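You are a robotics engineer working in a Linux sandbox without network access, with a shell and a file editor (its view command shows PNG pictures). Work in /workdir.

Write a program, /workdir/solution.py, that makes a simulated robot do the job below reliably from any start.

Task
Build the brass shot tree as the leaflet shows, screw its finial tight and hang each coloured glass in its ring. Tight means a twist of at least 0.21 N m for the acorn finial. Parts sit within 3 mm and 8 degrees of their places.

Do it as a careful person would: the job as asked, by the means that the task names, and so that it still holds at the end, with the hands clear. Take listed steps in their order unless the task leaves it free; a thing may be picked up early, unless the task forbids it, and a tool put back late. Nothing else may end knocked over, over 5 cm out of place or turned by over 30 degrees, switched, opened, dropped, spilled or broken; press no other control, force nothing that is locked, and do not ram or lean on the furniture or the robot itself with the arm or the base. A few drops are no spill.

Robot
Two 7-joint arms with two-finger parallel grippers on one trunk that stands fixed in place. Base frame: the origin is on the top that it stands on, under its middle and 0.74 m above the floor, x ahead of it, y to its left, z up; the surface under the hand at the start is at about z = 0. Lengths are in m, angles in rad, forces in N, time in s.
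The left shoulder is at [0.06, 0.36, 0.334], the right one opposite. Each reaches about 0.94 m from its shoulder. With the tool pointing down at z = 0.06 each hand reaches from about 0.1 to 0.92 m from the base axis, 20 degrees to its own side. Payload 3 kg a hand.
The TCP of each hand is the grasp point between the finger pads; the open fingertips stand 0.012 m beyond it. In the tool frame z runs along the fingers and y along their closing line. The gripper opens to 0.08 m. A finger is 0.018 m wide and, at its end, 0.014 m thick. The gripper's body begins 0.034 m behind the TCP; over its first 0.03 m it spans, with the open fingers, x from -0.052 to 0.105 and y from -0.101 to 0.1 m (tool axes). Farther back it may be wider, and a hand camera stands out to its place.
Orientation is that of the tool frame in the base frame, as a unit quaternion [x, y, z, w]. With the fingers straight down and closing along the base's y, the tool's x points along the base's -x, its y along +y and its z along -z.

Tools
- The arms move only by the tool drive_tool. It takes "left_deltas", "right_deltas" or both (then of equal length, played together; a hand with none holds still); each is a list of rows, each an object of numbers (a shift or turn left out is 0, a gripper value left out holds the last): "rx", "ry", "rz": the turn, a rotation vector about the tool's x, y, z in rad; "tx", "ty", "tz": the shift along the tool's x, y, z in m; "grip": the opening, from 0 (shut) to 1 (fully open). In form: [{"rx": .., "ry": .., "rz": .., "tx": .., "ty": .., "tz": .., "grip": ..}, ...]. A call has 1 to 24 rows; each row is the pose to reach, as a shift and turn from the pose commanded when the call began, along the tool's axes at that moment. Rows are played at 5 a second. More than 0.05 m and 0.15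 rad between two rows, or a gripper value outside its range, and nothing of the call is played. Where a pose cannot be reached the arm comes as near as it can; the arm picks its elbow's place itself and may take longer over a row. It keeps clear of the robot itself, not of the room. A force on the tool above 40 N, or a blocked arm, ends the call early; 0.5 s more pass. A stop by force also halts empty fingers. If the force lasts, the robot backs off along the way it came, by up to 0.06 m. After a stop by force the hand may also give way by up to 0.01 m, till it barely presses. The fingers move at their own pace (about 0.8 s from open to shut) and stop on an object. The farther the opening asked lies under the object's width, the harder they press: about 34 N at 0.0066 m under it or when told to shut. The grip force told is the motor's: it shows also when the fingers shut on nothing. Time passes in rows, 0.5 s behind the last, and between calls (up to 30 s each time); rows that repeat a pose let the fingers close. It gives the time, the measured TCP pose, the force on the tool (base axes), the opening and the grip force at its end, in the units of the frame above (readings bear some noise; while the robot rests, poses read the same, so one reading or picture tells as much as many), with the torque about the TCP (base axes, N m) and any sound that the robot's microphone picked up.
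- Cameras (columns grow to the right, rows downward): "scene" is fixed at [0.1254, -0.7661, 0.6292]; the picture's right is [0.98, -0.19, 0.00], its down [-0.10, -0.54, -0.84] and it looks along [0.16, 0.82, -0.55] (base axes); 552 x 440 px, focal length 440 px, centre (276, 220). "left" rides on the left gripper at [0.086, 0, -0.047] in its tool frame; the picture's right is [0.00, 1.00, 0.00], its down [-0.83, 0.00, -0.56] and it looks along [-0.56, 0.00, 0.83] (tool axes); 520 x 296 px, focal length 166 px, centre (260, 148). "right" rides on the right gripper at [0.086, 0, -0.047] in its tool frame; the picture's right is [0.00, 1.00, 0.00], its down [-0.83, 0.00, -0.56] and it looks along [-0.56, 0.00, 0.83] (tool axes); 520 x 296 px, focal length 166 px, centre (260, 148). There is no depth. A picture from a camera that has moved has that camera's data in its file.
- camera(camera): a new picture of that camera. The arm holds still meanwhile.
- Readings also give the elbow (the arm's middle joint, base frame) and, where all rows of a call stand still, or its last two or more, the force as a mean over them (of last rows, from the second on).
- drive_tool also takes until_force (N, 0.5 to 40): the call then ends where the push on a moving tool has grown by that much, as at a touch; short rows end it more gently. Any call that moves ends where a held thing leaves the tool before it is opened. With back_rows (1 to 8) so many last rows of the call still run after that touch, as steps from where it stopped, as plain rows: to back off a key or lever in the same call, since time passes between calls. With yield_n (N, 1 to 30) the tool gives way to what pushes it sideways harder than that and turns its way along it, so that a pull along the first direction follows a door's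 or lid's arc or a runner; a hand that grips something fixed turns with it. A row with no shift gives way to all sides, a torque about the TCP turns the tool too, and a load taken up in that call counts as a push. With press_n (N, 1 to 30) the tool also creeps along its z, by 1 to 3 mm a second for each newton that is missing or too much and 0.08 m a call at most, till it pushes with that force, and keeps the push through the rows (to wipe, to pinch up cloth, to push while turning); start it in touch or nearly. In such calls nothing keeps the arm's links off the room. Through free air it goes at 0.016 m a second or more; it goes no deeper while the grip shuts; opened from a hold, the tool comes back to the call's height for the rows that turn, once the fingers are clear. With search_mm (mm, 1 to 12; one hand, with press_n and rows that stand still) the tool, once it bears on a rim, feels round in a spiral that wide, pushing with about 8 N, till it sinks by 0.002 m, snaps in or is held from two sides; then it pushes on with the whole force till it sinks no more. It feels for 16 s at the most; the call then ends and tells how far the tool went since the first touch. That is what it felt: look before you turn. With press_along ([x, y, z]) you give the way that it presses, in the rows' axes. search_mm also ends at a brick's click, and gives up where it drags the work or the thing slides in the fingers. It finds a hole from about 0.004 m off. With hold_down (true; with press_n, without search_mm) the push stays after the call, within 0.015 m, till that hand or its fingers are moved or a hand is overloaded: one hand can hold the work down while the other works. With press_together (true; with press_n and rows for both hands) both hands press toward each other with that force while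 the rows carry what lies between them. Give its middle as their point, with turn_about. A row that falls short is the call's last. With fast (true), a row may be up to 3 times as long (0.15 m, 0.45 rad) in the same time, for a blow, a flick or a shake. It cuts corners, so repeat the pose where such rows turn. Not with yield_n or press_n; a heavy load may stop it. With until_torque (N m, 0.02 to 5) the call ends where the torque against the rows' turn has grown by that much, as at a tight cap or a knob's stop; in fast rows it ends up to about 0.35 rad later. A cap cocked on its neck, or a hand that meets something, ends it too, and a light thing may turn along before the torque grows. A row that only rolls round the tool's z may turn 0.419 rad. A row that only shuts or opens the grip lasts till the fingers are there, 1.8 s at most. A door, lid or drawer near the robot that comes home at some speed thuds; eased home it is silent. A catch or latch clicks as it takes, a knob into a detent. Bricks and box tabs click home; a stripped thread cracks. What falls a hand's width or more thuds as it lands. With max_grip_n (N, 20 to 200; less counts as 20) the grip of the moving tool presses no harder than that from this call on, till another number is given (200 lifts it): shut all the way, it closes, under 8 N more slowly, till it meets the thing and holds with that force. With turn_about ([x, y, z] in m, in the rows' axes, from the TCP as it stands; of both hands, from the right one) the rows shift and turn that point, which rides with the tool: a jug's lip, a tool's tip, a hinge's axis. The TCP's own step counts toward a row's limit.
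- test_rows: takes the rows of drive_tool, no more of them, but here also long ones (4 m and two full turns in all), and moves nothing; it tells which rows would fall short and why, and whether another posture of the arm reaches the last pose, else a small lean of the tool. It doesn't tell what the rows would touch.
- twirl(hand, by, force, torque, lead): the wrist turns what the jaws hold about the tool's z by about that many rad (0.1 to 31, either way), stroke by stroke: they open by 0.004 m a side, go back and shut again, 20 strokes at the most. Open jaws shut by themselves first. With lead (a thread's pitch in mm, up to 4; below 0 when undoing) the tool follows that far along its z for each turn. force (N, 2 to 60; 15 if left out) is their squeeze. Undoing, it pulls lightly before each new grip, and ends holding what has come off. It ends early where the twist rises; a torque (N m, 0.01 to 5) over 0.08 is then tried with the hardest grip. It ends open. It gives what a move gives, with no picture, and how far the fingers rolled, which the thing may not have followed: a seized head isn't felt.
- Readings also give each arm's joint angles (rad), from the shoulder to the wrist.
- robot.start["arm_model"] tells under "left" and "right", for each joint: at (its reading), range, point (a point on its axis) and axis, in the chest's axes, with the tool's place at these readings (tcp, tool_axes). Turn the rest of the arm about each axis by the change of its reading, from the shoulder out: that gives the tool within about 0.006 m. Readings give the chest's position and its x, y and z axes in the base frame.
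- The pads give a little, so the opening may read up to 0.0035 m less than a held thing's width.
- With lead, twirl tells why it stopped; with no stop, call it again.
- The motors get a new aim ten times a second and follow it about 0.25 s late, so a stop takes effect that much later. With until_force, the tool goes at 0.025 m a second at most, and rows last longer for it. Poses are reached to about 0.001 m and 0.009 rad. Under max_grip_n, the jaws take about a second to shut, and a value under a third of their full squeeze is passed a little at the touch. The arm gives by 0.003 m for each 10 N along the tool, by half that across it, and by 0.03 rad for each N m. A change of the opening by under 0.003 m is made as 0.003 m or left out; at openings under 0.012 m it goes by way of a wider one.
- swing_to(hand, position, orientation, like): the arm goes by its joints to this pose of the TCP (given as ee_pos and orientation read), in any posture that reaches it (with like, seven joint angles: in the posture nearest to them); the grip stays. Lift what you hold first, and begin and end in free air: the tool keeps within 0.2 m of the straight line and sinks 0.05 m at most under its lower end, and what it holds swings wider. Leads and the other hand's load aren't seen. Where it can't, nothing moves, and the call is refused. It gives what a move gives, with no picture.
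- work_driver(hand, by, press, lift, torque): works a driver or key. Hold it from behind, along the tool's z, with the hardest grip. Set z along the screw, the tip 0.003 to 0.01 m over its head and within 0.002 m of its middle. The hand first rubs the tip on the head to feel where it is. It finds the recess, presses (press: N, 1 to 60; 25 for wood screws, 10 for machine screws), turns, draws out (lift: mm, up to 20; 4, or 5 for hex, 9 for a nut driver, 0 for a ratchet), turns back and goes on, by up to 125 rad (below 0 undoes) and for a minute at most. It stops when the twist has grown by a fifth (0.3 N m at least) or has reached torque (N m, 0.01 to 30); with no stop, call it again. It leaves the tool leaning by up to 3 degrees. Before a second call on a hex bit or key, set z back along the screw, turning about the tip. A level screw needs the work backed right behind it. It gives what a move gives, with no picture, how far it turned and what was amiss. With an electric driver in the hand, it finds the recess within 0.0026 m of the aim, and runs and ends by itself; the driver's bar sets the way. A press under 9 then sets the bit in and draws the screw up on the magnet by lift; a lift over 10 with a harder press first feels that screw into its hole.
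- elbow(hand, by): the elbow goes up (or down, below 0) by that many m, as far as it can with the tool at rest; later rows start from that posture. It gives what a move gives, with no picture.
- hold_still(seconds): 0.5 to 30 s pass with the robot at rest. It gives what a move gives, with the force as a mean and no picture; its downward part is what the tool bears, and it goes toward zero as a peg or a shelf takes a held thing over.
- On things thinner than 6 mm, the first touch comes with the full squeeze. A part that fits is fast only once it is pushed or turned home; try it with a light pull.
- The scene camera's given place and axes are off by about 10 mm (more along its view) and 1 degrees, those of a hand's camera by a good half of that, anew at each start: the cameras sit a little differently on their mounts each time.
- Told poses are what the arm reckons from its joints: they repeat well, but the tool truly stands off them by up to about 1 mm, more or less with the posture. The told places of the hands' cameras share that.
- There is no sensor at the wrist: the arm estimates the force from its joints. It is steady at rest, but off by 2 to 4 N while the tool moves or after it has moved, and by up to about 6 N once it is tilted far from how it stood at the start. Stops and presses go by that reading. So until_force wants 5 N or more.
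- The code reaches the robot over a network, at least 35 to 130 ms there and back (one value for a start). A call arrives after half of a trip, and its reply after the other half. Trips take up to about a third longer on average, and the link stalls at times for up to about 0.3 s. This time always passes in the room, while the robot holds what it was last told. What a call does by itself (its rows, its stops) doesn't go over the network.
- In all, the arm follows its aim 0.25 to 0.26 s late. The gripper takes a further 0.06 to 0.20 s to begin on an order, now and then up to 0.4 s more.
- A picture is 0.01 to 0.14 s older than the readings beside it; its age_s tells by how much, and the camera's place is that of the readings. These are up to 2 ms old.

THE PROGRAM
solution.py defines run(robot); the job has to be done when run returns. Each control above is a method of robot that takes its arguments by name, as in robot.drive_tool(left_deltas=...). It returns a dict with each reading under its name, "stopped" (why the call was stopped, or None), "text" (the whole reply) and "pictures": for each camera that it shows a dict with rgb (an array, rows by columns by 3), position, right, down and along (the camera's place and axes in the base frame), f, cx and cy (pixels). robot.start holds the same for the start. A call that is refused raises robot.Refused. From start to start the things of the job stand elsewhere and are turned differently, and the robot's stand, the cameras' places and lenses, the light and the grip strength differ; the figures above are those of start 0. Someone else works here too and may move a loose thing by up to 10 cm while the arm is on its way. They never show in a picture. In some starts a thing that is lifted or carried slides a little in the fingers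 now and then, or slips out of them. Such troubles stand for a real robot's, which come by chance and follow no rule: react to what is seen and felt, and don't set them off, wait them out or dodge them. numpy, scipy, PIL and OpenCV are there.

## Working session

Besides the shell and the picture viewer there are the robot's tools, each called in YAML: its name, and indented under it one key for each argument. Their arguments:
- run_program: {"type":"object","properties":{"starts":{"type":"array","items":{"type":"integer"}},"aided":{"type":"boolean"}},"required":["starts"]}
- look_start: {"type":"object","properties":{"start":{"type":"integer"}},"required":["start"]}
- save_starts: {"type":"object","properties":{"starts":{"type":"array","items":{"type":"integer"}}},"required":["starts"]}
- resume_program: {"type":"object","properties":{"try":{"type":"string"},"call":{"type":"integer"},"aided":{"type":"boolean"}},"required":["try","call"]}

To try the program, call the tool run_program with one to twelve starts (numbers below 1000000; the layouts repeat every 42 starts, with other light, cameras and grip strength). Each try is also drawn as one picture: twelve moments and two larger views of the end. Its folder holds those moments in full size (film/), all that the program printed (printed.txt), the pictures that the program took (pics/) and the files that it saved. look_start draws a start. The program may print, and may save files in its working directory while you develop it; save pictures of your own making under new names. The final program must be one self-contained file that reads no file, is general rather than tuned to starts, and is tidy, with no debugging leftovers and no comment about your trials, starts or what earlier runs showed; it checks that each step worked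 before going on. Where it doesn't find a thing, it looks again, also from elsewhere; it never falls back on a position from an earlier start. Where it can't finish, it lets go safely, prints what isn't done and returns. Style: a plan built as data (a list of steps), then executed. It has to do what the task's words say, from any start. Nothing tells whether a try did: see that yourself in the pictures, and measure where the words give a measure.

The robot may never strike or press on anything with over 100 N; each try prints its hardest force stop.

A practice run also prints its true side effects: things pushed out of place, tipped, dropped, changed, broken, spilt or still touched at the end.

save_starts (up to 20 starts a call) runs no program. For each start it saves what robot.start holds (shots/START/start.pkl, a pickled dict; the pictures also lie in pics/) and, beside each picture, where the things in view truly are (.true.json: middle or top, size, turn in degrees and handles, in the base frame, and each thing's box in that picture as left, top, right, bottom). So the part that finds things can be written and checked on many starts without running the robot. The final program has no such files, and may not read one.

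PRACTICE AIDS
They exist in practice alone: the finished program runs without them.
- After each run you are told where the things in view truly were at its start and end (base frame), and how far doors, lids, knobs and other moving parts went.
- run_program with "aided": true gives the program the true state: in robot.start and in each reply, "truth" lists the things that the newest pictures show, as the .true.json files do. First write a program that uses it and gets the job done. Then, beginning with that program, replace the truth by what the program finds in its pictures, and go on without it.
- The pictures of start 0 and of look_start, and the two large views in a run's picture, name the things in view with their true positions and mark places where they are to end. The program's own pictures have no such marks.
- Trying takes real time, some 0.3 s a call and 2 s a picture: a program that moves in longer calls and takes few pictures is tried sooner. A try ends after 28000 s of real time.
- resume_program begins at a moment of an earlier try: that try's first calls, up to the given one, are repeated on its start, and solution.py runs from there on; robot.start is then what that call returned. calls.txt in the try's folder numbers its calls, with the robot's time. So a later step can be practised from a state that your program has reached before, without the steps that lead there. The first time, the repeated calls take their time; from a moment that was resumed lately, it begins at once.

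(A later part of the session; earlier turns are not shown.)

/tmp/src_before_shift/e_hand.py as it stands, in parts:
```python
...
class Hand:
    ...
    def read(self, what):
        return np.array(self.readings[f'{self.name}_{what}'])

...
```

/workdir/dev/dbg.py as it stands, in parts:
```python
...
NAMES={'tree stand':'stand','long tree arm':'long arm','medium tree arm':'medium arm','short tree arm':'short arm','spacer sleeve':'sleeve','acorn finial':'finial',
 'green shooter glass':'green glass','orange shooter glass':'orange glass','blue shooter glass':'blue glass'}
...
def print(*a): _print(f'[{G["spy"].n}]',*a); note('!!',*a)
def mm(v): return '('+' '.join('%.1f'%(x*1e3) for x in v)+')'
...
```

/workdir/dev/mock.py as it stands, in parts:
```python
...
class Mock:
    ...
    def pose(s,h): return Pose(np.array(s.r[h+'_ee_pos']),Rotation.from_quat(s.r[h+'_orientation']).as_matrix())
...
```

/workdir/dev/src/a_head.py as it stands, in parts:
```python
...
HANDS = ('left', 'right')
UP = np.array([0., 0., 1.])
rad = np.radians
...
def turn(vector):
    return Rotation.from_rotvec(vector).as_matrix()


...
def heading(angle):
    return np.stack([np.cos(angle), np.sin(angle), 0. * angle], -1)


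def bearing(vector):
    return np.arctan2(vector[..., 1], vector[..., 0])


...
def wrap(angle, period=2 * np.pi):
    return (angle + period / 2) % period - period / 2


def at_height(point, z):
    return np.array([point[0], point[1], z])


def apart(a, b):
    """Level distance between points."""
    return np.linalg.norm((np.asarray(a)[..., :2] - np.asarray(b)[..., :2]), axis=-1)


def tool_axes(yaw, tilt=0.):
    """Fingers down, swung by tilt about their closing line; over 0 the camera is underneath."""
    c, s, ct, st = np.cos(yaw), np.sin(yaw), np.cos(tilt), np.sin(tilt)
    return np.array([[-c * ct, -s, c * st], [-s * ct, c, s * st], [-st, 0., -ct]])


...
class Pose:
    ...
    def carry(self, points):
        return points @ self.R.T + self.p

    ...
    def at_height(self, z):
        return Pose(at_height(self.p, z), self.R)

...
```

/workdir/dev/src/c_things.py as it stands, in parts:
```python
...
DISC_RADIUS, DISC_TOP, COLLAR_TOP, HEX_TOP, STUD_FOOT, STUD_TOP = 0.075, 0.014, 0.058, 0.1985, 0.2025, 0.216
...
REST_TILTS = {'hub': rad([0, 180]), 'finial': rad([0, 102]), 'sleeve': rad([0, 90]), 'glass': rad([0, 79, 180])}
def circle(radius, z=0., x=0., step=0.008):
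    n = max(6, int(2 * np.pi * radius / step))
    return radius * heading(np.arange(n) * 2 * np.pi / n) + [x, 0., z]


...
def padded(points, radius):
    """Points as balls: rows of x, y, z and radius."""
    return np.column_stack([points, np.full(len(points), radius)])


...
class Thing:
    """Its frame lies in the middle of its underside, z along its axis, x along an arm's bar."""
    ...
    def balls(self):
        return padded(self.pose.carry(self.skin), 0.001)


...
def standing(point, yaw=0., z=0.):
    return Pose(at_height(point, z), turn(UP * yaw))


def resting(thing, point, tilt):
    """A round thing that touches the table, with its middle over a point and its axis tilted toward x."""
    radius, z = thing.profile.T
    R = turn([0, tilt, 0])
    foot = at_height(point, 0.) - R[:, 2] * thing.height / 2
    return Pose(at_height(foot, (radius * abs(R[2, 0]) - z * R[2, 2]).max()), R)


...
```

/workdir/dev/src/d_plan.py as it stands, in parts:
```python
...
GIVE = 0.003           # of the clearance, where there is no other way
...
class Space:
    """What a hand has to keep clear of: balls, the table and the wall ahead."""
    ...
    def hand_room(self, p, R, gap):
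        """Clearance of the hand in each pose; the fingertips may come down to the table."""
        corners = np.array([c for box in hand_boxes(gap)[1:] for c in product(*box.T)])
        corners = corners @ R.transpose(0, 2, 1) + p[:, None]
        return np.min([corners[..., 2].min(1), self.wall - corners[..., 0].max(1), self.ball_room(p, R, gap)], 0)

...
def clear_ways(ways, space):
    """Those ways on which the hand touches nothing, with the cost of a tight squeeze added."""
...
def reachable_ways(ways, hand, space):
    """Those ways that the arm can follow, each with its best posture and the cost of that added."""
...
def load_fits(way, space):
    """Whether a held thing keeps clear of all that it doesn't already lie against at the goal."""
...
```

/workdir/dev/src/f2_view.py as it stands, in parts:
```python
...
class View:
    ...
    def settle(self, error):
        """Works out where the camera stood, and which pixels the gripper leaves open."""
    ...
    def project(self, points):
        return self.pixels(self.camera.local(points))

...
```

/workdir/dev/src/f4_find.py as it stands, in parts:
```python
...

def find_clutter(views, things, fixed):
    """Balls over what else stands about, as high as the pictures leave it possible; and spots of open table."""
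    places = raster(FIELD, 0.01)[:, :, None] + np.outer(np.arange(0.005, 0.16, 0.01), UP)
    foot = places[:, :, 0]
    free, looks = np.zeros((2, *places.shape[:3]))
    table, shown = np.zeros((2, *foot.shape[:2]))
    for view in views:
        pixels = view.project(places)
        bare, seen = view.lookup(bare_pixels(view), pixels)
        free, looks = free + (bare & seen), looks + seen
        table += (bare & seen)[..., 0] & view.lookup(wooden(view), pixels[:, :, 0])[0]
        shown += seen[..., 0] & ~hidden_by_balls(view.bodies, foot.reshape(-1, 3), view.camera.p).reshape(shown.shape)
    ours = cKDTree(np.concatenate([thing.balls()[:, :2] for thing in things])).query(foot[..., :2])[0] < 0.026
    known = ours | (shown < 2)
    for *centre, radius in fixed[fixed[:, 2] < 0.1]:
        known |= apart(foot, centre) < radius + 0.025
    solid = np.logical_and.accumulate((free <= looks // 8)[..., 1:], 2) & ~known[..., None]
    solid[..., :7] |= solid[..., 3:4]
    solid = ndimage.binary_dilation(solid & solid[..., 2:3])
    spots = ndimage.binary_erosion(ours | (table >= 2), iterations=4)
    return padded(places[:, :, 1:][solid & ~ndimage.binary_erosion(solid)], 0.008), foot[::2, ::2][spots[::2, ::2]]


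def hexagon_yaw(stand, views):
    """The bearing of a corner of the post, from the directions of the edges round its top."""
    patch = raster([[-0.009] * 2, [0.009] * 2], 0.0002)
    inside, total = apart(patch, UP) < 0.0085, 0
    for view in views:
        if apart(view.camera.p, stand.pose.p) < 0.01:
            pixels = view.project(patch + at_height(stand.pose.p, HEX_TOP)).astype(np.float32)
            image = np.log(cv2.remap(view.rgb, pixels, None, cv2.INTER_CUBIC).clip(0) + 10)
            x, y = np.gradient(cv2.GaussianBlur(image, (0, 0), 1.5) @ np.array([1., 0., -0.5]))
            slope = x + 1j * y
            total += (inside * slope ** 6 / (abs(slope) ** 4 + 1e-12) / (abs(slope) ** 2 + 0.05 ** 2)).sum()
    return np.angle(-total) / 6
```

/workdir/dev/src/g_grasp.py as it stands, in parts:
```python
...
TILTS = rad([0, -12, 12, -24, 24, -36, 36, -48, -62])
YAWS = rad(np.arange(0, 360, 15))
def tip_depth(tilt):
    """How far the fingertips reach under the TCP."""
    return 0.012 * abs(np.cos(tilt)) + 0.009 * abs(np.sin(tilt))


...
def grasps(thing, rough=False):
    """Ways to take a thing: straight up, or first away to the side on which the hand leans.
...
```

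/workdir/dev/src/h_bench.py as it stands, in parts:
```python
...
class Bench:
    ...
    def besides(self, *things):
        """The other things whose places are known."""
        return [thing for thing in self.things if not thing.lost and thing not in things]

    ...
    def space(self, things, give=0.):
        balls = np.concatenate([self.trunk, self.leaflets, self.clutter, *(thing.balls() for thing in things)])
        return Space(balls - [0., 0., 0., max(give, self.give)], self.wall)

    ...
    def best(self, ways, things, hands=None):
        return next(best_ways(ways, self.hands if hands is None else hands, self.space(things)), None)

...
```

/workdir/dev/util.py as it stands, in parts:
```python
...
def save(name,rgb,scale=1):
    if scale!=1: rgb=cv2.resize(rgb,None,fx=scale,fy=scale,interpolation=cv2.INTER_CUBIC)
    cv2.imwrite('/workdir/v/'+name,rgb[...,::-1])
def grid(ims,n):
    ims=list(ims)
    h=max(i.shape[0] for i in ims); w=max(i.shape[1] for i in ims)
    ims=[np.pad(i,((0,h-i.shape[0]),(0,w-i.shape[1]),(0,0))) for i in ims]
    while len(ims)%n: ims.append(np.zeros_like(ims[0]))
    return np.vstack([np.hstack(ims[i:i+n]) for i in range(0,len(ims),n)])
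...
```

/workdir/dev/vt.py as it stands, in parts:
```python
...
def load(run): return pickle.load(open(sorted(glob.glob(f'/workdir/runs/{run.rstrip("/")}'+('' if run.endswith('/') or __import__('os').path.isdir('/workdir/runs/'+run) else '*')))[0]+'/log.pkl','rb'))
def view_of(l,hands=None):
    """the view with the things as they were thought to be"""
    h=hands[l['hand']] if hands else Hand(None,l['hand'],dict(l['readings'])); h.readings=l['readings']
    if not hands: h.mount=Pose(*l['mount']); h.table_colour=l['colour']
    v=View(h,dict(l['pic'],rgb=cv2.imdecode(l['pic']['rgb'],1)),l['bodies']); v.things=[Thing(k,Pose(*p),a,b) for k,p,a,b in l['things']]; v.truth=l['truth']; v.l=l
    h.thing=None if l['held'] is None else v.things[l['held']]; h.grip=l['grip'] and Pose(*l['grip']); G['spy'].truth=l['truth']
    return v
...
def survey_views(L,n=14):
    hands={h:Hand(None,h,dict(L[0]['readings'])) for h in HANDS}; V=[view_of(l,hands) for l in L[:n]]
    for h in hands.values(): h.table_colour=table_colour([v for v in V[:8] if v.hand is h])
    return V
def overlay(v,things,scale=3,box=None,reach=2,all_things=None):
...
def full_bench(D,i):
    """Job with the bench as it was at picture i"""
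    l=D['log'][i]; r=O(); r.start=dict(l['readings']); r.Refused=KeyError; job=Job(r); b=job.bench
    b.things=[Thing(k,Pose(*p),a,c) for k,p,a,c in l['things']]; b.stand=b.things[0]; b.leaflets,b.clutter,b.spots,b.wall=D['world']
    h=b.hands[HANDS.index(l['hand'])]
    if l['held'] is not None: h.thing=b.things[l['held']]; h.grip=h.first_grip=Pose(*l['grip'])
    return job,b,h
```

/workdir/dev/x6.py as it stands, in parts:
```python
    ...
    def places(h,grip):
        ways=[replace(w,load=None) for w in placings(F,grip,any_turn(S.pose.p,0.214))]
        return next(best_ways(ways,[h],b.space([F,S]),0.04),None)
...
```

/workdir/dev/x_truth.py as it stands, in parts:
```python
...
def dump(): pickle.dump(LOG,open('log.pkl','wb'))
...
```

View /workdir/v/a.png

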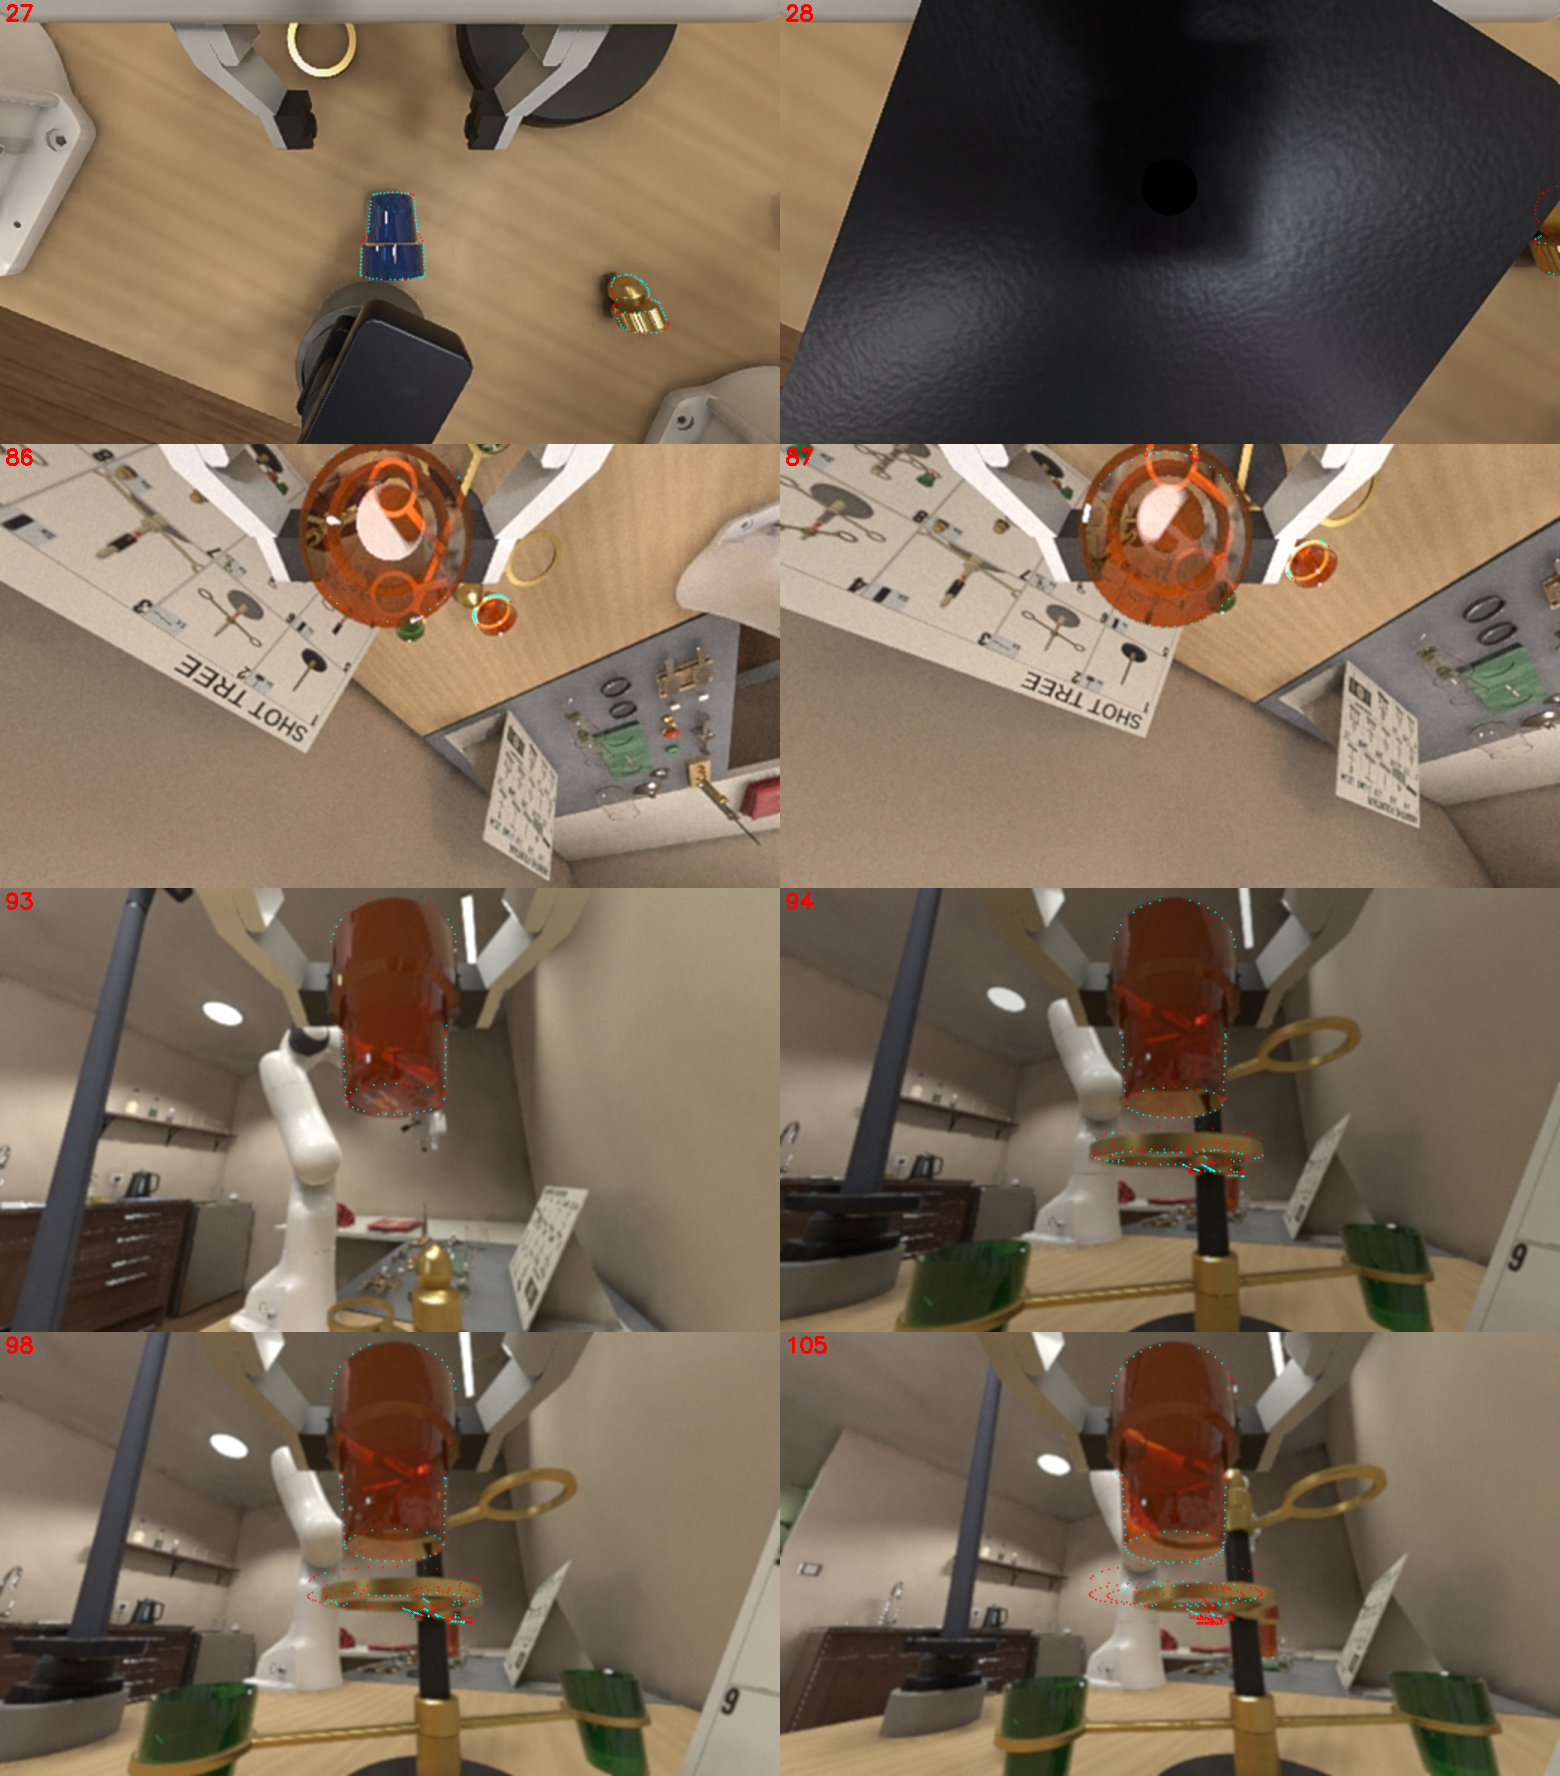

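```bash
cd /workdir/dev; cat > /tmp/d2.py <<'E'
exec(open('/workdir/dev/vt.py').read())
D=load('051_start69'); L=D['log']; i=len(L)-1
job,b,h=full_bench(D,i); th=next(t for t in b.things if t.kind=='sleeve' and not t.placed); th.lost=False
print(mm(th.middle),np.degrees(bearing(th.pose.R[:,2]))); b.give=GIVE
W=grasps(th,True)
for name,things in (('all',b.besides(th)),('tree',b.tree)):
    sp=b.space(things); C=clear_ways(W,sp); print(name,'clear',len(C),'of',len(W))
    for hand in b.hands:
        R=[w for k in range(0,len(C),48) for w in reachable_ways(C[k:k+48],hand,sp)]; print('  ',hand.name,len(R),sum(load_fits(w,sp) for w in R))
sp=Space(b.trunk-[0,0,0,GIVE],b.wall); C=clear_ways(W,sp); print('trunk only',len(C))
for hand in b.hands:
    R=[w for k in range(0,len(C),48) for w in reachable_ways(C[k:k+48],hand,sp)]; print('  ',hand.name,len(R),[(round(w.cost),np.degrees(w.note).round().tolist(),w.drift,len(w.out)) for w in sorted(R,key=cost_of)[:4]])
ims=[]
for v in [view_of(l) for l in L[-2:]]:
    im=overlay(v,[th],scale=3)[::-1,::-1].copy(); Cl=b.clutter
    for p in v.project(Cl[(Cl[:,2]<0.02)][:,:3]): cv2.circle(im,tuple(np.rint(p*3).astype(int)),2,(255,0,255),-1)
    u,w=np.rint(v.project(th.middle)*3).astype(int); ims.append(np.pad(im,((350,350),(350,350),(0,0)))[w:w+700,u:u+700])
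save('a.png',grid(ims,2))
E
python /tmp/d2.py
cat > /tmp/d3.py <<'E'
import pickle,glob,numpy as np,re
from scipy.spatial.transform import Rotation
rows={}
for r in sorted(glob.glob('/workdir/runs/*/log.pkl')):
    name=r.split('/')[-2]
    if name<'034': continue
    D=pickle.load(open(r,'rb'))
    if not isinstance(D,dict): continue
    last=None
    for l in D['log']:
        if l['held'] is not None and any(u[0]=='sight' for u in l['uses']):
            R=Rotation.from_quat(l['readings'][l['hand']+'_orientation']).as_matrix(); t=round(np.degrees(np.arctan2(-R[2,0],-R[2,2]))); k=l['things'][l['held']][0].split()[-1]
            if last and last[0]==l['held'] and l['call']-last[1]<25 and abs(t-last[2])<15: rows[k][-1][1]+=1
            else: rows.setdefault(k,[]).append([t,1,name])
            last=(l['held'],l['call'],t)
for k,v in rows.items(): print(k,len(v),[(t,n,nm[1:3]+'/'+nm[9:]) for t,n,nm in sorted(v) if abs(t)>38 or n>3])
E
python /tmp/d3.py
```

```text
(206.0 -322.8 9.8) -135.61821815766893
all clear 2 of 2796
   left 0 0
   right 0 0
tree clear 2 of 2796
   left 0 0
   right 0 0
trunk only 537
   left 194 [(6, [24.0, 0.0], 0.1, 0), (10, [18.0, 0.0], 0.0, 2), (10, [18.0, 0.0], 0.0, 2), (10, [18.0, 0.0], 0.1, 0)]
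   right 139 [(16, [-48.0, 180.0], 0.1, 0), (18, [-48.0, 180.0], 0.0, 2), (19, [-48.0, 165.0], 0.1, 0), (20, [-48.0, 180.0], 0.0, 2)]
arm 125 [(-48, 2, '40/20'), (-48, 3, '34/10'), (-12, 9, '38/20'), (0, 4, '51/56'), (0, 4, '51/66'), (0, 5, '49/23'), (0, 6, '49/16'), (36, 6, '40/1')]
sleeve 80 [(-102, 2, '49/23'), (-102, 2, '51/60'), (-84, 2, '44/39'), (-84, 3, '49/29'), (-78, 2, '45/38'), (-62, 2, '34/31'), (78, 2, '49/16'), (78, 2, '50/44'), (90, 2, '44/7'), (96, 2, '44/39'), (108, 4, '49/23')]
finial 36 [(-102, 5, '48/39'), (-96, 5, '50/44'), (-96, 5, '50/46'), (-96, 5, '51/59'), (-90, 5, '41/10'), (-90, 5, '49/23'), (-84, 5, '50/54'), (-84, 5, '51/63'), (-84, 5, '51/67'), (-78, 5, '50/51'), (0, 5, '40/10'), (0, 5, '50/53'), (60, 5, '40/20'), (60, 7, '49/16'), (78, 3, '34/10'), (78, 3, '34/31'), (83, 7, '40/1'), (84, 2, '35/10'), (84, 5, '40/5'), (84, 8, '38/1'), (84, 8, '41/22'), (84, 8, '51/56'), (84, 8, '51/60'), (84, 10, '35/38'), (84, 11, '34/10'), (85, 10, '35/1'), (90, 1, '34/10'), (90, 2, '34/3'), (90, 3, '34/17'), (90, 5, '41/6'), (90, 8, '51/57'), (90, 11, '41/34'), (96, 5, '50/50'), (96, 7, '51/66'), (96, 7, '51/68'), (96, 10, '35/13')]
glass 156 [(-73, 3, '51/66'), (-48, 2, '40/20'), (-48, 2, '41/6'), (-48, 2, '51/67'), (-48, 4, '41/34'), (0, 4, '34/31'), (0, 4, '35/10'), (0, 4, '40/5'), (0, 20, '34/3'), (36, 4, '38/1'), (36, 12, '35/38'), (73, 20, '51/66'), (86, 4, '34/3')]
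```

View /workdir/v/a.png

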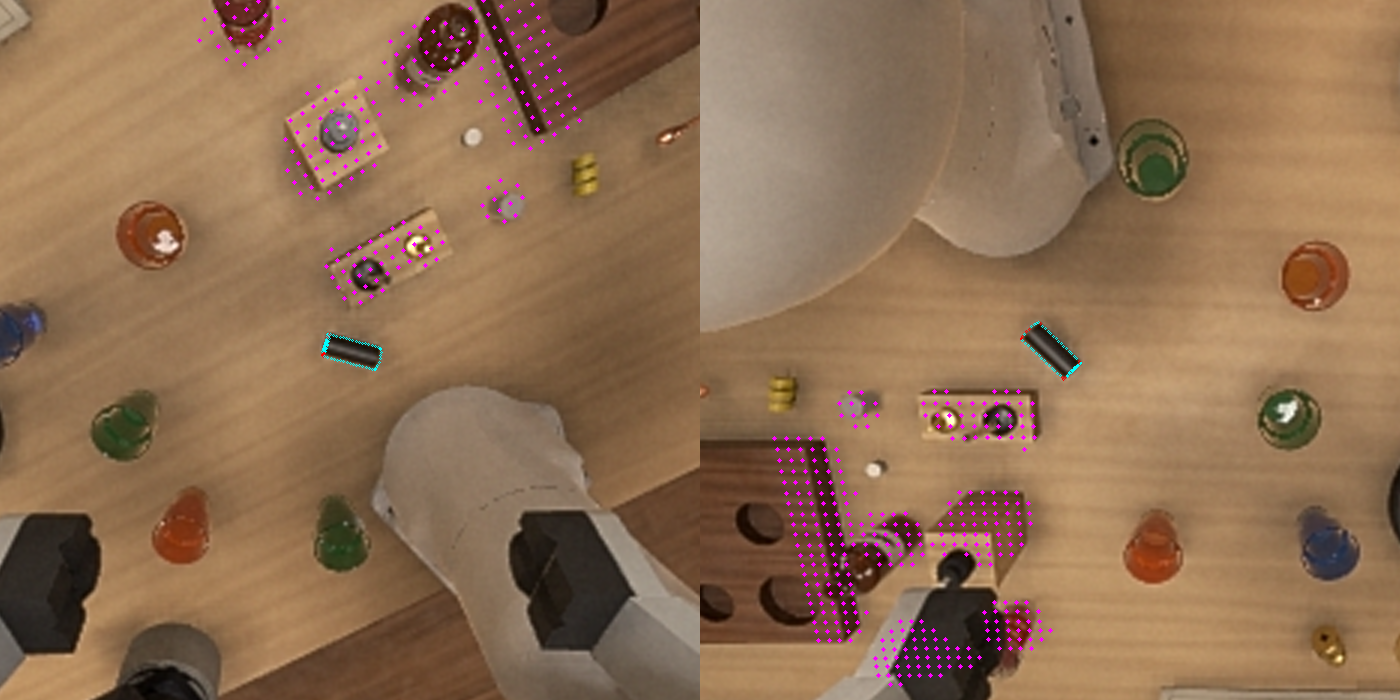

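```bash
cd /workdir/dev; cat > /tmp/d4.py <<'E'
exec(open('/workdir/dev/vt.py').read())
D=load('051_start69'); L=D['log']; i=len(L)-1
job,b,h=full_bench(D,i); th=next(t for t in b.things if t.kind=='sleeve' and not t.placed); th.lost=False
b.give=GIVE; C=b.clutter
for x in np.arange(0.20,0.42,0.01): print('%.2f'%x,' '.join('%2.0f'%(100*max([0,*C[(abs(C[:,0]-x)<0.004)&(abs(C[:,1]-y)<0.004),2]])) for y in np.arange(-0.5,-0.3,0.01)))
for t in {t['name']:t for l in L for t in l['truth'] or []}.values():
    if t['name'] not in NAMES and apart(t['centre'],th.middle)<0.25: print(t['name'],t['centre'],t['size'],t['foot_top_z'])
sp=b.space(b.besides(th)); ax=bearing(th.pose.R[:,2])
print('room at goal (mm) by yaw (rows) and tilt')
TL=np.arange(-72,49,12); print('    ',TL)
for yaw in np.arange(0,360,15):
    P=[Pose(at_height(th.middle,tip_depth(rad(t))+0.002),tool_axes(ax+rad(yaw),rad(t))) for t in TL]
    print(yaw,np.rint(1e3*sp.hand_room(np.array([p.p for p in P]),np.array([p.R for p in P]),0.05)).astype(int))
E
python /tmp/d4.py
```

```text
0.20  0  0  0  0  0  0  0  0  0  0  0  0  0  0  0  0  0  0  0  0
0.21  0  0  0  0  0  0  0  0  0  0  0  0  0  0  0  0  0  0  0  0
0.22  0  0  0  0  0  0  0  0  0  0  0  0  0  0  0  0  0  0  0  0
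0.23  0  0  0  0  0  0  0  0  0  0  0  0  0  0  0  0  0  0  0  0
0.24  0  8  8  0  0  0  0  0  3  3  0  0  0  3  3  3  0  0  0  0
0.25  8  8  8  8  0  0  0  3  4  8  8  8  8  8  8  8  3  0  0  0
0.26  8  8  8  8  0  0  0  3  8  8  8  8  8  8  8  8  8  0  0  0
0.27  0  8  8  0  0  0  0  0  3  8  8  8  8  8  8  8  8  0  0  0
0.28  0  0  0  0  0  0  0  0  0  3  3  8  8  8  8  8  3  0  0  0
0.29  0  0  0  0  0  0  0  0  0  0  0  0  0  0  0  3  0  0  0  0
0.30  0  0  0  0  0  0  0  0  0  0  0  0  0  0  0  0  0  0  0  0
0.31  0  0  0  0  0  0  0  0  0  0  0  0  0  0  0  0  0  0  0  0
0.32  0  0  0  0  0  0  0  0  0  0  0  0  0  0  0  0  0  0  0  0
0.33 15  0  0  0  0  0  0  0  0  8  8  8  8  8  8  0  0  0  0  0
0.34  0  0  0  0  0  0  0  0  8  8  9 10 10 10  8  8  0  0  0  0
0.35  0  8 13 15 15  0  0  0  8  8 10 12 12 12 10  8  0  0  0  0
0.36  8 13 15 15 15 15  0  8  8  9 10 12 12 12 12  8  0  0  0  0
0.37 10 15 15 15 15 15  0  9  8  8 10 12 12 12  8  0  0  0  0  0
0.38 10 15 15 15 15 15  9 10  9  9 10 12 12  9  8  0  0  0  0  0
0.39  8 12 15 15 15  9  0  9  0  8  9 10  9  8  0  0  0  0  0  0
0.40  0  8 12 14  9  0  0  0  0  0  3  3  0  0  0  0  0  0  0  0
0.41  0  0  0  0  0  0  0  0  0  0  0  0  0  0  0  0  0  0  0  0
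mist pump [0.36, -0.385, 0.057] [0.024, 0.024, 0.102] [0.006, 0.108]
amber rinse bottle [0.375, -0.475, 0.046] [0.039, 0.039, 0.092] [0.0, 0.092]
pump holder [0.36, -0.385, 0.039] [0.05, 0.05, 0.078] [0.0, 0.078]
speed pourer [0.26, -0.363, 0.043] [0.026, 0.026, 0.072] [0.007, 0.079]
lemon twist [0.24, -0.55, 0.009] [0.03, 0.018, 0.018] [0.0, 0.018]
cork holder [0.26, -0.385, 0.012] [0.092, 0.04, 0.024] [0.0, 0.024]
dasher top [0.26, -0.407, 0.032] [0.02, 0.02, 0.044] [0.01, 0.054]
room at goal (mm) by yaw (rows) and tilt
     [-72 -60 -48 -36 -24 -12   0  12  24  36  48]
0 [-72 -65 -62 -49 -31 -10  -5  -5  -5  -9 -33]
15 [-79 -79 -79 -71 -52 -28  -8  -5  -5  -9 -33]
30 [-55 -55 -55 -55 -55 -47 -32 -19  -9  -9 -33]
45 [-40 -40 -40 -40 -40 -40 -40 -35 -29 -24 -33]
60 [-27 -30 -33 -35 -35 -35 -35 -35 -35 -35 -33]
75 [-23 -11 -18 -24 -29 -35 -40 -40 -40 -40 -40]
90 [-23  -9  -5  -5  -9 -19 -32 -47 -55 -56 -56]
105 [-23  -9  -5  -5  -5  -5  -8 -28 -51 -71 -79]
120 [-23  -9  -5  -5  -5 -13 -20 -25 -34 -50 -62]
135 [-23  -9  -5  -5 -13 -25 -38 -50 -54 -58 -82]
150 [-23  -9  -5  -5 -11 -25 -38 -52 -58 -76 -82]
165 [-23  -9  -5  -5 -13 -25 -38 -49 -58 -79 -82]
180 [-23  -9  -5  -5  -5 -13 -23 -47 -72 -82 -82]
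195 [-23  -9  -5  -5  -5 -12 -37 -53 -55 -71 -79]
210 [-23  -9  -3  -2  -9 -19 -32 -47 -55 -55 -55]
225 [-23 -11 -18 -24 -29 -35 -40 -40 -40 -40 -40]
240 [-28 -30 -33 -35 -35 -35 -35 -35 -35 -35 -33]
255 [-40 -40 -40 -40 -40 -40 -40 -35 -29 -24 -33]
270 [-62 -56 -56 -56 -55 -47 -32 -19  -9  -9 -33]
285 [-80 -80 -79 -71 -51 -28  -8  -5  -5  -9 -33]
300 [-82 -77 -62 -50 -32 -10  -5  -5  -5  -9 -33]
315 [-82 -82 -82 -58 -31  -5   1  -5  -5  -9 -33]
330 [-82 -82 -82 -54 -26  -1  -5  -5  -5  -9 -33]
345 [-82 -82 -82 -58 -32  -5  -5  -5  -5  -9 -33]
```

```bash
cd /workdir/dev; cat > /tmp/r1.py <<'E'
# where do rolled things end, and can they be taken?  usage: r1.py part-of-2 n
exec(open('/workdir/dev/vt.py').read())
def worlds(runs):
    for run in runs:
        D=load(run); L=D['log']; n=sum('find' in (l.get('step') or '') for l in L)
        mounts={h:next((l['mount'] for l in L[n:] if l['hand']==h),None) for h in HANDS}
        job,b,h=full_bench(D,n); V=survey_views(L[n-14:],14)
        for v in V: v.hand.mount=Pose(*mounts[v.hand.name])
        for v in V: v.settle(np.zeros(6)); v.bodies=np.concatenate([v.bodies,b.leaflets])
        T=[t for t in {t['name']+str(np.round(t['centre'],2)):t for l in L for t in l['truth'] or []}.values() if t['name'] not in NAMES and 'leaflet' not in t['name']]
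        yield run,job,b,V,T
def real_room(b,T,P):
    d=[]
    for t in T:
        q=(P-at_height(t['centre'],0))@turn(UP*rad(t['yaw'])); h=np.array(t['size'][:2])/2
        d.append(np.linalg.norm((abs(q[:,:2])-h).clip(0),axis=1).min() if h[0]!=h[1] or 'holder' in t['name'] else apart(q,UP).min()-h[0])
    d+=[apart(P,h.chain.shoulder).min()-0.08 for h in b.hands]+[apart(P,UP).min()-0.054]
    lf=b.leaflets[b.leaflets[:,2]<0]; d.append(cKDTree(lf[:,:2]).query(P[:,:2])[0].min()-0.017)
    d.append(apart(P,b.stand.pose.p).min()-DISC_RADIUS)
    return min(d)
def roll(b,T,kind,rng):
    th=next(t for t in b.things if t.kind==kind); src=rng.choice([t for t in b.things if t.shape==th.shape]).middle
    a=rng.uniform(0,6.283); dist=rng.exponential({'sleeve':0.13,'glass':0.09,'finial':0.06}[th.shape]); yaw=a+np.pi/2+rng.normal()*0.6+np.pi*rng.integers(2); last=None; hit=False
    for s in np.arange(0,dist+0.002,0.003):
        r=resting(th,UP,REST_TILTS[th.shape][1]); pose=standing(src+s*heading(a),yaw)@r
        if real_room(b,T,pose.carry(th.skin))<0.001 or pose.p[0]<-0.04:
            hit=True
            if last: break
        else: last=pose
    return th,last,hit
if __name__=='__main__':
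  rng=np.random.default_rng(int(sys.argv[1])); cases=[]
  runs=['050_start44','050_start51','050_start53','051_start56','051_start59','051_start61','051_start66','051_start68','051_start69','051_start63'][int(sys.argv[1])::2]
  for run,job,b,V,T in worlds(runs):
    for k in range(int(sys.argv[2])):
        kind=['sleeve','green glass','blue glass','finial','orange glass'][k%5]; th,pose,hit=roll(b,T,kind,rng)
        if not pose: continue
        t=Thing(kind,pose); b.give=GIVE; w=b.best(grasps(t,True),[b.stand])
        cases.append((run,kind,pose.p,pose.R,hit,w and w.cost))
    print(run,sum(c[5] is None for c in cases),len(cases),flush=True)
  pickle.dump(cases,open(f'/tmp/cases{sys.argv[1]}.pkl','wb'))
E
(OMP_NUM_THREADS=1 python /tmp/r1.py 0 70 > /tmp/r10.txt 2>&1 &  OMP_NUM_THREADS=1 timeout 560 python /tmp/r1.py 1 70 > /tmp/r11.txt 2>&1); sleep 20; cat /tmp/r10.txt /tmp/r11.txt | tail -20 | cut -c1-170
cat > /tmp/r2.py <<'E'
exec(open('/workdir/dev/vt.py').read())
C=[c for k in (0,1) for c in pickle.load(open(f'/tmp/cases{k}.pkl','rb'))]
im=np.full((900,1500,3),255,np.uint8); px=lambda p:(int(750-p[1]*1100),int(760-p[0]*1100))
for p,r in (((0,0),0.054),((0.06,0.36),0.08),((0.06,-0.36),0.08)): cv2.circle(im,px(p),int(r*1100),(150,150,150),2)
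for run,kind,p,R,hit,cost in C:
    t=Thing(kind,Pose(p,R)); col=(255,0,0) if cost is None else (255,160,0) if cost>45 else (0,160,0)
    cv2.line(im,px(p),px(p+R[:,2]*t.height),col,{'sleeve':2,'glass':5,'finial':1}[t.shape] if cost is None or cost>45 else 1)
for s in ('sleeve','glass','finial'):
    c=[c for c in C if s in c[1]]; print(s,len(c),'hit',sum(x[4] for x in c),'no way',sum(x[5] is None for x in c))
save('a.png',im)
E
python /tmp/r2.py
```

```text
050_start44 4 70
050_start53 11 140
051_start59 17 210
051_start66 20 280
051_start69 30 350
050_start51 12 70
051_start56 14 140
051_start61 22 210
051_start68 26 280
051_start63 30 350
sleeve 140 hit 37 no way 23
glass 420 hit 88 no way 31
finial 140 hit 28 no way 6
```

View /workdir/v/a.png

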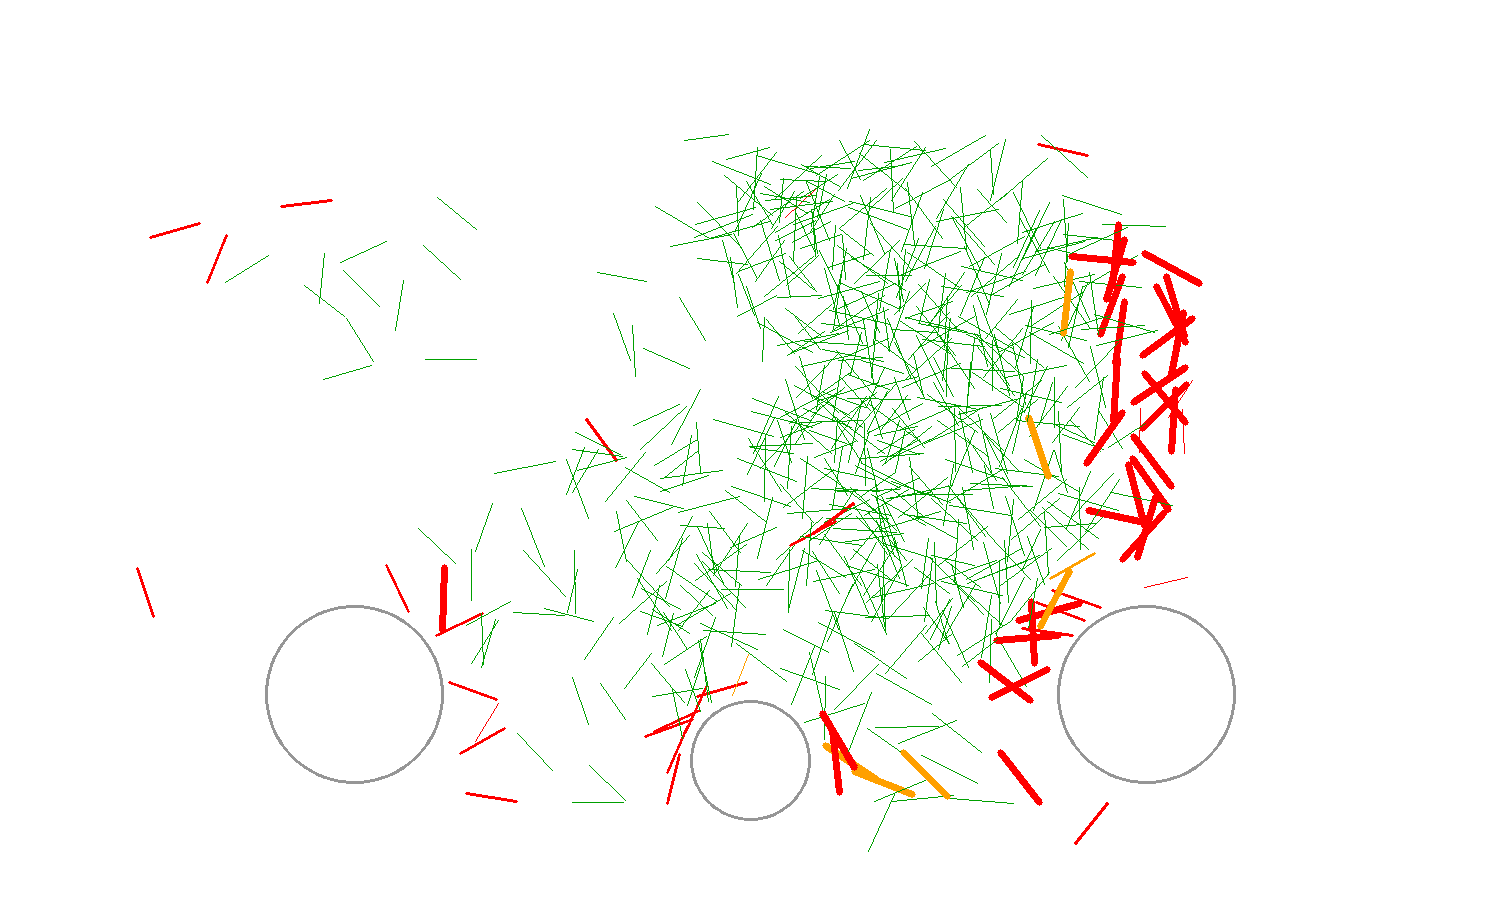

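```bash
cd /workdir/dev; cat > /tmp/r3.py <<'E'
exec(open('/tmp/r1.py').read().split("if __name__")[0])
import inspect
src=open('/workdir/dev/src/f4_find.py').read(); f=src[src.index('def find_clutter'):src.index('def hexagon_yaw')]
f=f.replace('def find_clutter','def lean_clutter').replace("    solid[..., :7] |= solid[..., 3:4]\n","    return padded(places[:, :, 1:][solid & solid[..., 2:3]], 0.006)\n"); exec(f)
def holds2(thing,ends,tilts,shallow):
    axis, ground = thing.pose.R[:, 2], thing.balls()[:, 2].min().clip(0)
    for yaw in YAWS:
        skew = abs(wrap(yaw, np.pi))
        for e in (ends if skew<rad(50) else [0.5]):
            point = thing.pose.p + axis * thing.height*e
            for tilt in tilts:
                R=tool_axes(bearing(axis) + yaw, tilt); p=point-shallow*R[:,2]
                yield Pose(at_height(p,max(p[2], ground + tip_depth(tilt) + 0.002)),R),2*tilt**2,(tilt,yaw)
old=holds_lying
variants={'lean':(1,None),'ends':(0,((0.15,0.85),TILTS[:8],0)),'steep':(0,((0.5,),rad([-60,-70]),0)),'shallow':(0,((0.5,),TILTS[:8],0.007)),
 'ends+shallow+steep':(0,((0.15,0.5,0.85),rad([0,-12,12,-24,24,-36,36,-48,-60,-70]),0.007)),'all':(1,((0.15,0.5,0.85),rad([0,-12,12,-24,24,-36,36,-48,-60,-70]),0.007))}
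C=[c for c in pickle.load(open(f'/tmp/cases{sys.argv[1]}.pkl','rb')) if c[5] is None]; out=[]
for run,job,b,V,T in worlds(dict.fromkeys(c[0] for c in C)):
    fat=b.clutter; lean=lean_clutter(V,b.things,np.concatenate([b.trunk,b.leaflets])); b.give=GIVE
    for c in C:
        if c[0]!=run: continue
        t=Thing(c[1],Pose(c[2],c[3])); res={}
        for name,(ln,a) in variants.items():
            b.clutter=lean if ln else fat; holds_lying=old if a is None else (lambda thing,rough,a=a: holds2(thing,*a))
            res[name]=b.best(grasps(t,True),[b.stand]) is not None
        out.append((c,res)); print(c[1][:5],mm(t.middle),*[k for k in res if res[k]],flush=True)
pickle.dump(out,open(f'/tmp/res{sys.argv[1]}.pkl','wb'))
E
(OMP_NUM_THREADS=1 python /tmp/r3.py 0 > /tmp/r30.txt 2>&1 &  OMP_NUM_THREADS=1 timeout 570 python /tmp/r3.py 1 > /tmp/r31.txt 2>&1); sleep 5; cat /tmp/r30.txt /tmp/r31.txt | sed 's/ends+shallow+steep/ESS/' | cut -c1-90
```

```text
green (389.0 -336.5 20.9)
sleev (64.1 25.4 9.8)
sleev (554.7 -284.6 9.8) lean shallow ESS all
orang (220.7 -335.3 20.9)
orang (413.3 -328.6 20.9) lean shallow ESS all
sleev (46.3 48.9 9.8) ends shallow ESS all
blue  (115.7 -257.3 20.9) ends ESS all
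sleev (35.5 66.3 9.8) shallow ESS all
sleev (9.3 65.8 9.8)
blue  (146.6 278.7 20.9) ends shallow ESS all
sleev (29.0 73.7 9.8) ends ESS all
sleev (62.9 251.8 9.8)
orang (134.6 -272.0 20.9) ends ESS all
sleev (455.6 484.5 9.8)
finia (33.9 239.4 12.7) ESS all
blue  (240.7 -351.0 20.9) lean shallow ESS all
sleev (506.0 403.4 9.8) ESS all
green (308.8 -385.2 20.9)
green (321.4 -376.9 20.9) all
finia (506.4 -46.5 12.7) shallow ESS all
sleev (116.4 -270.8 9.8) ESS all
green (-15.9 -245.6 20.9)
sleev (-17.0 69.6 9.8)
sleev (17.3 243.1 9.8)
green (336.4 -332.2 20.9) lean all
green (69.5 -245.0 20.9) ends ESS all
sleev (146.1 -296.5 9.8) ESS all
green (110.9 -252.3 20.9) ends shallow ESS all
sleev (123.2 263.8 9.8) ends ESS all
sleev (-34.3 235.3 9.8) ESS all
blue  (251.2 -364.1 20.9) all
orang (271.1 -365.9 20.9) all
blue  (447.0 -383.3 20.9) all
sleev (135.1 -282.2 9.8) ends ESS all
finia (161.3 -377.9 12.7)
blue  (412.2 -386.5 20.9)
green (203.5 -357.8 20.9)
finia (299.4 -355.0 12.7) lean all
finia (327.9 -391.5 12.7)
blue  (211.6 -360.1 20.9)
orang (71.5 -232.3 20.9) ends shallow ESS all
finia (298.7 -394.0 12.7)
green (17.9 -80.6 20.9)
orang (292.7 -322.1 20.9) lean ends shallow ESS all
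blue  (404.8 -382.5 20.9) all
orang (378.8 -388.3 20.9)
sleev (206.3 -57.1 9.8)
green (-1.1 -78.0 20.9)
orang (384.4 -379.5 20.9) ESS all
green (329.1 -377.3 20.9) lean all
orang (341.0 -372.2 20.9) all
sleev (219.7 -76.0 9.8)
sleev (290.7 135.4 9.8)
sleev (152.1 549.7 9.8)
sleev (155.8 320.4 9.8)
sleev (-57.9 -310.6 9.8)
blue  (445.7 -332.2 20.9) lean shallow ESS all
sleev (481.1 523.0 9.8) lean shallow ESS all
orang (458.8 -332.3 20.9) lean all
orang (455.3 -320.5 20.9) lean ends shallow ESS all
```

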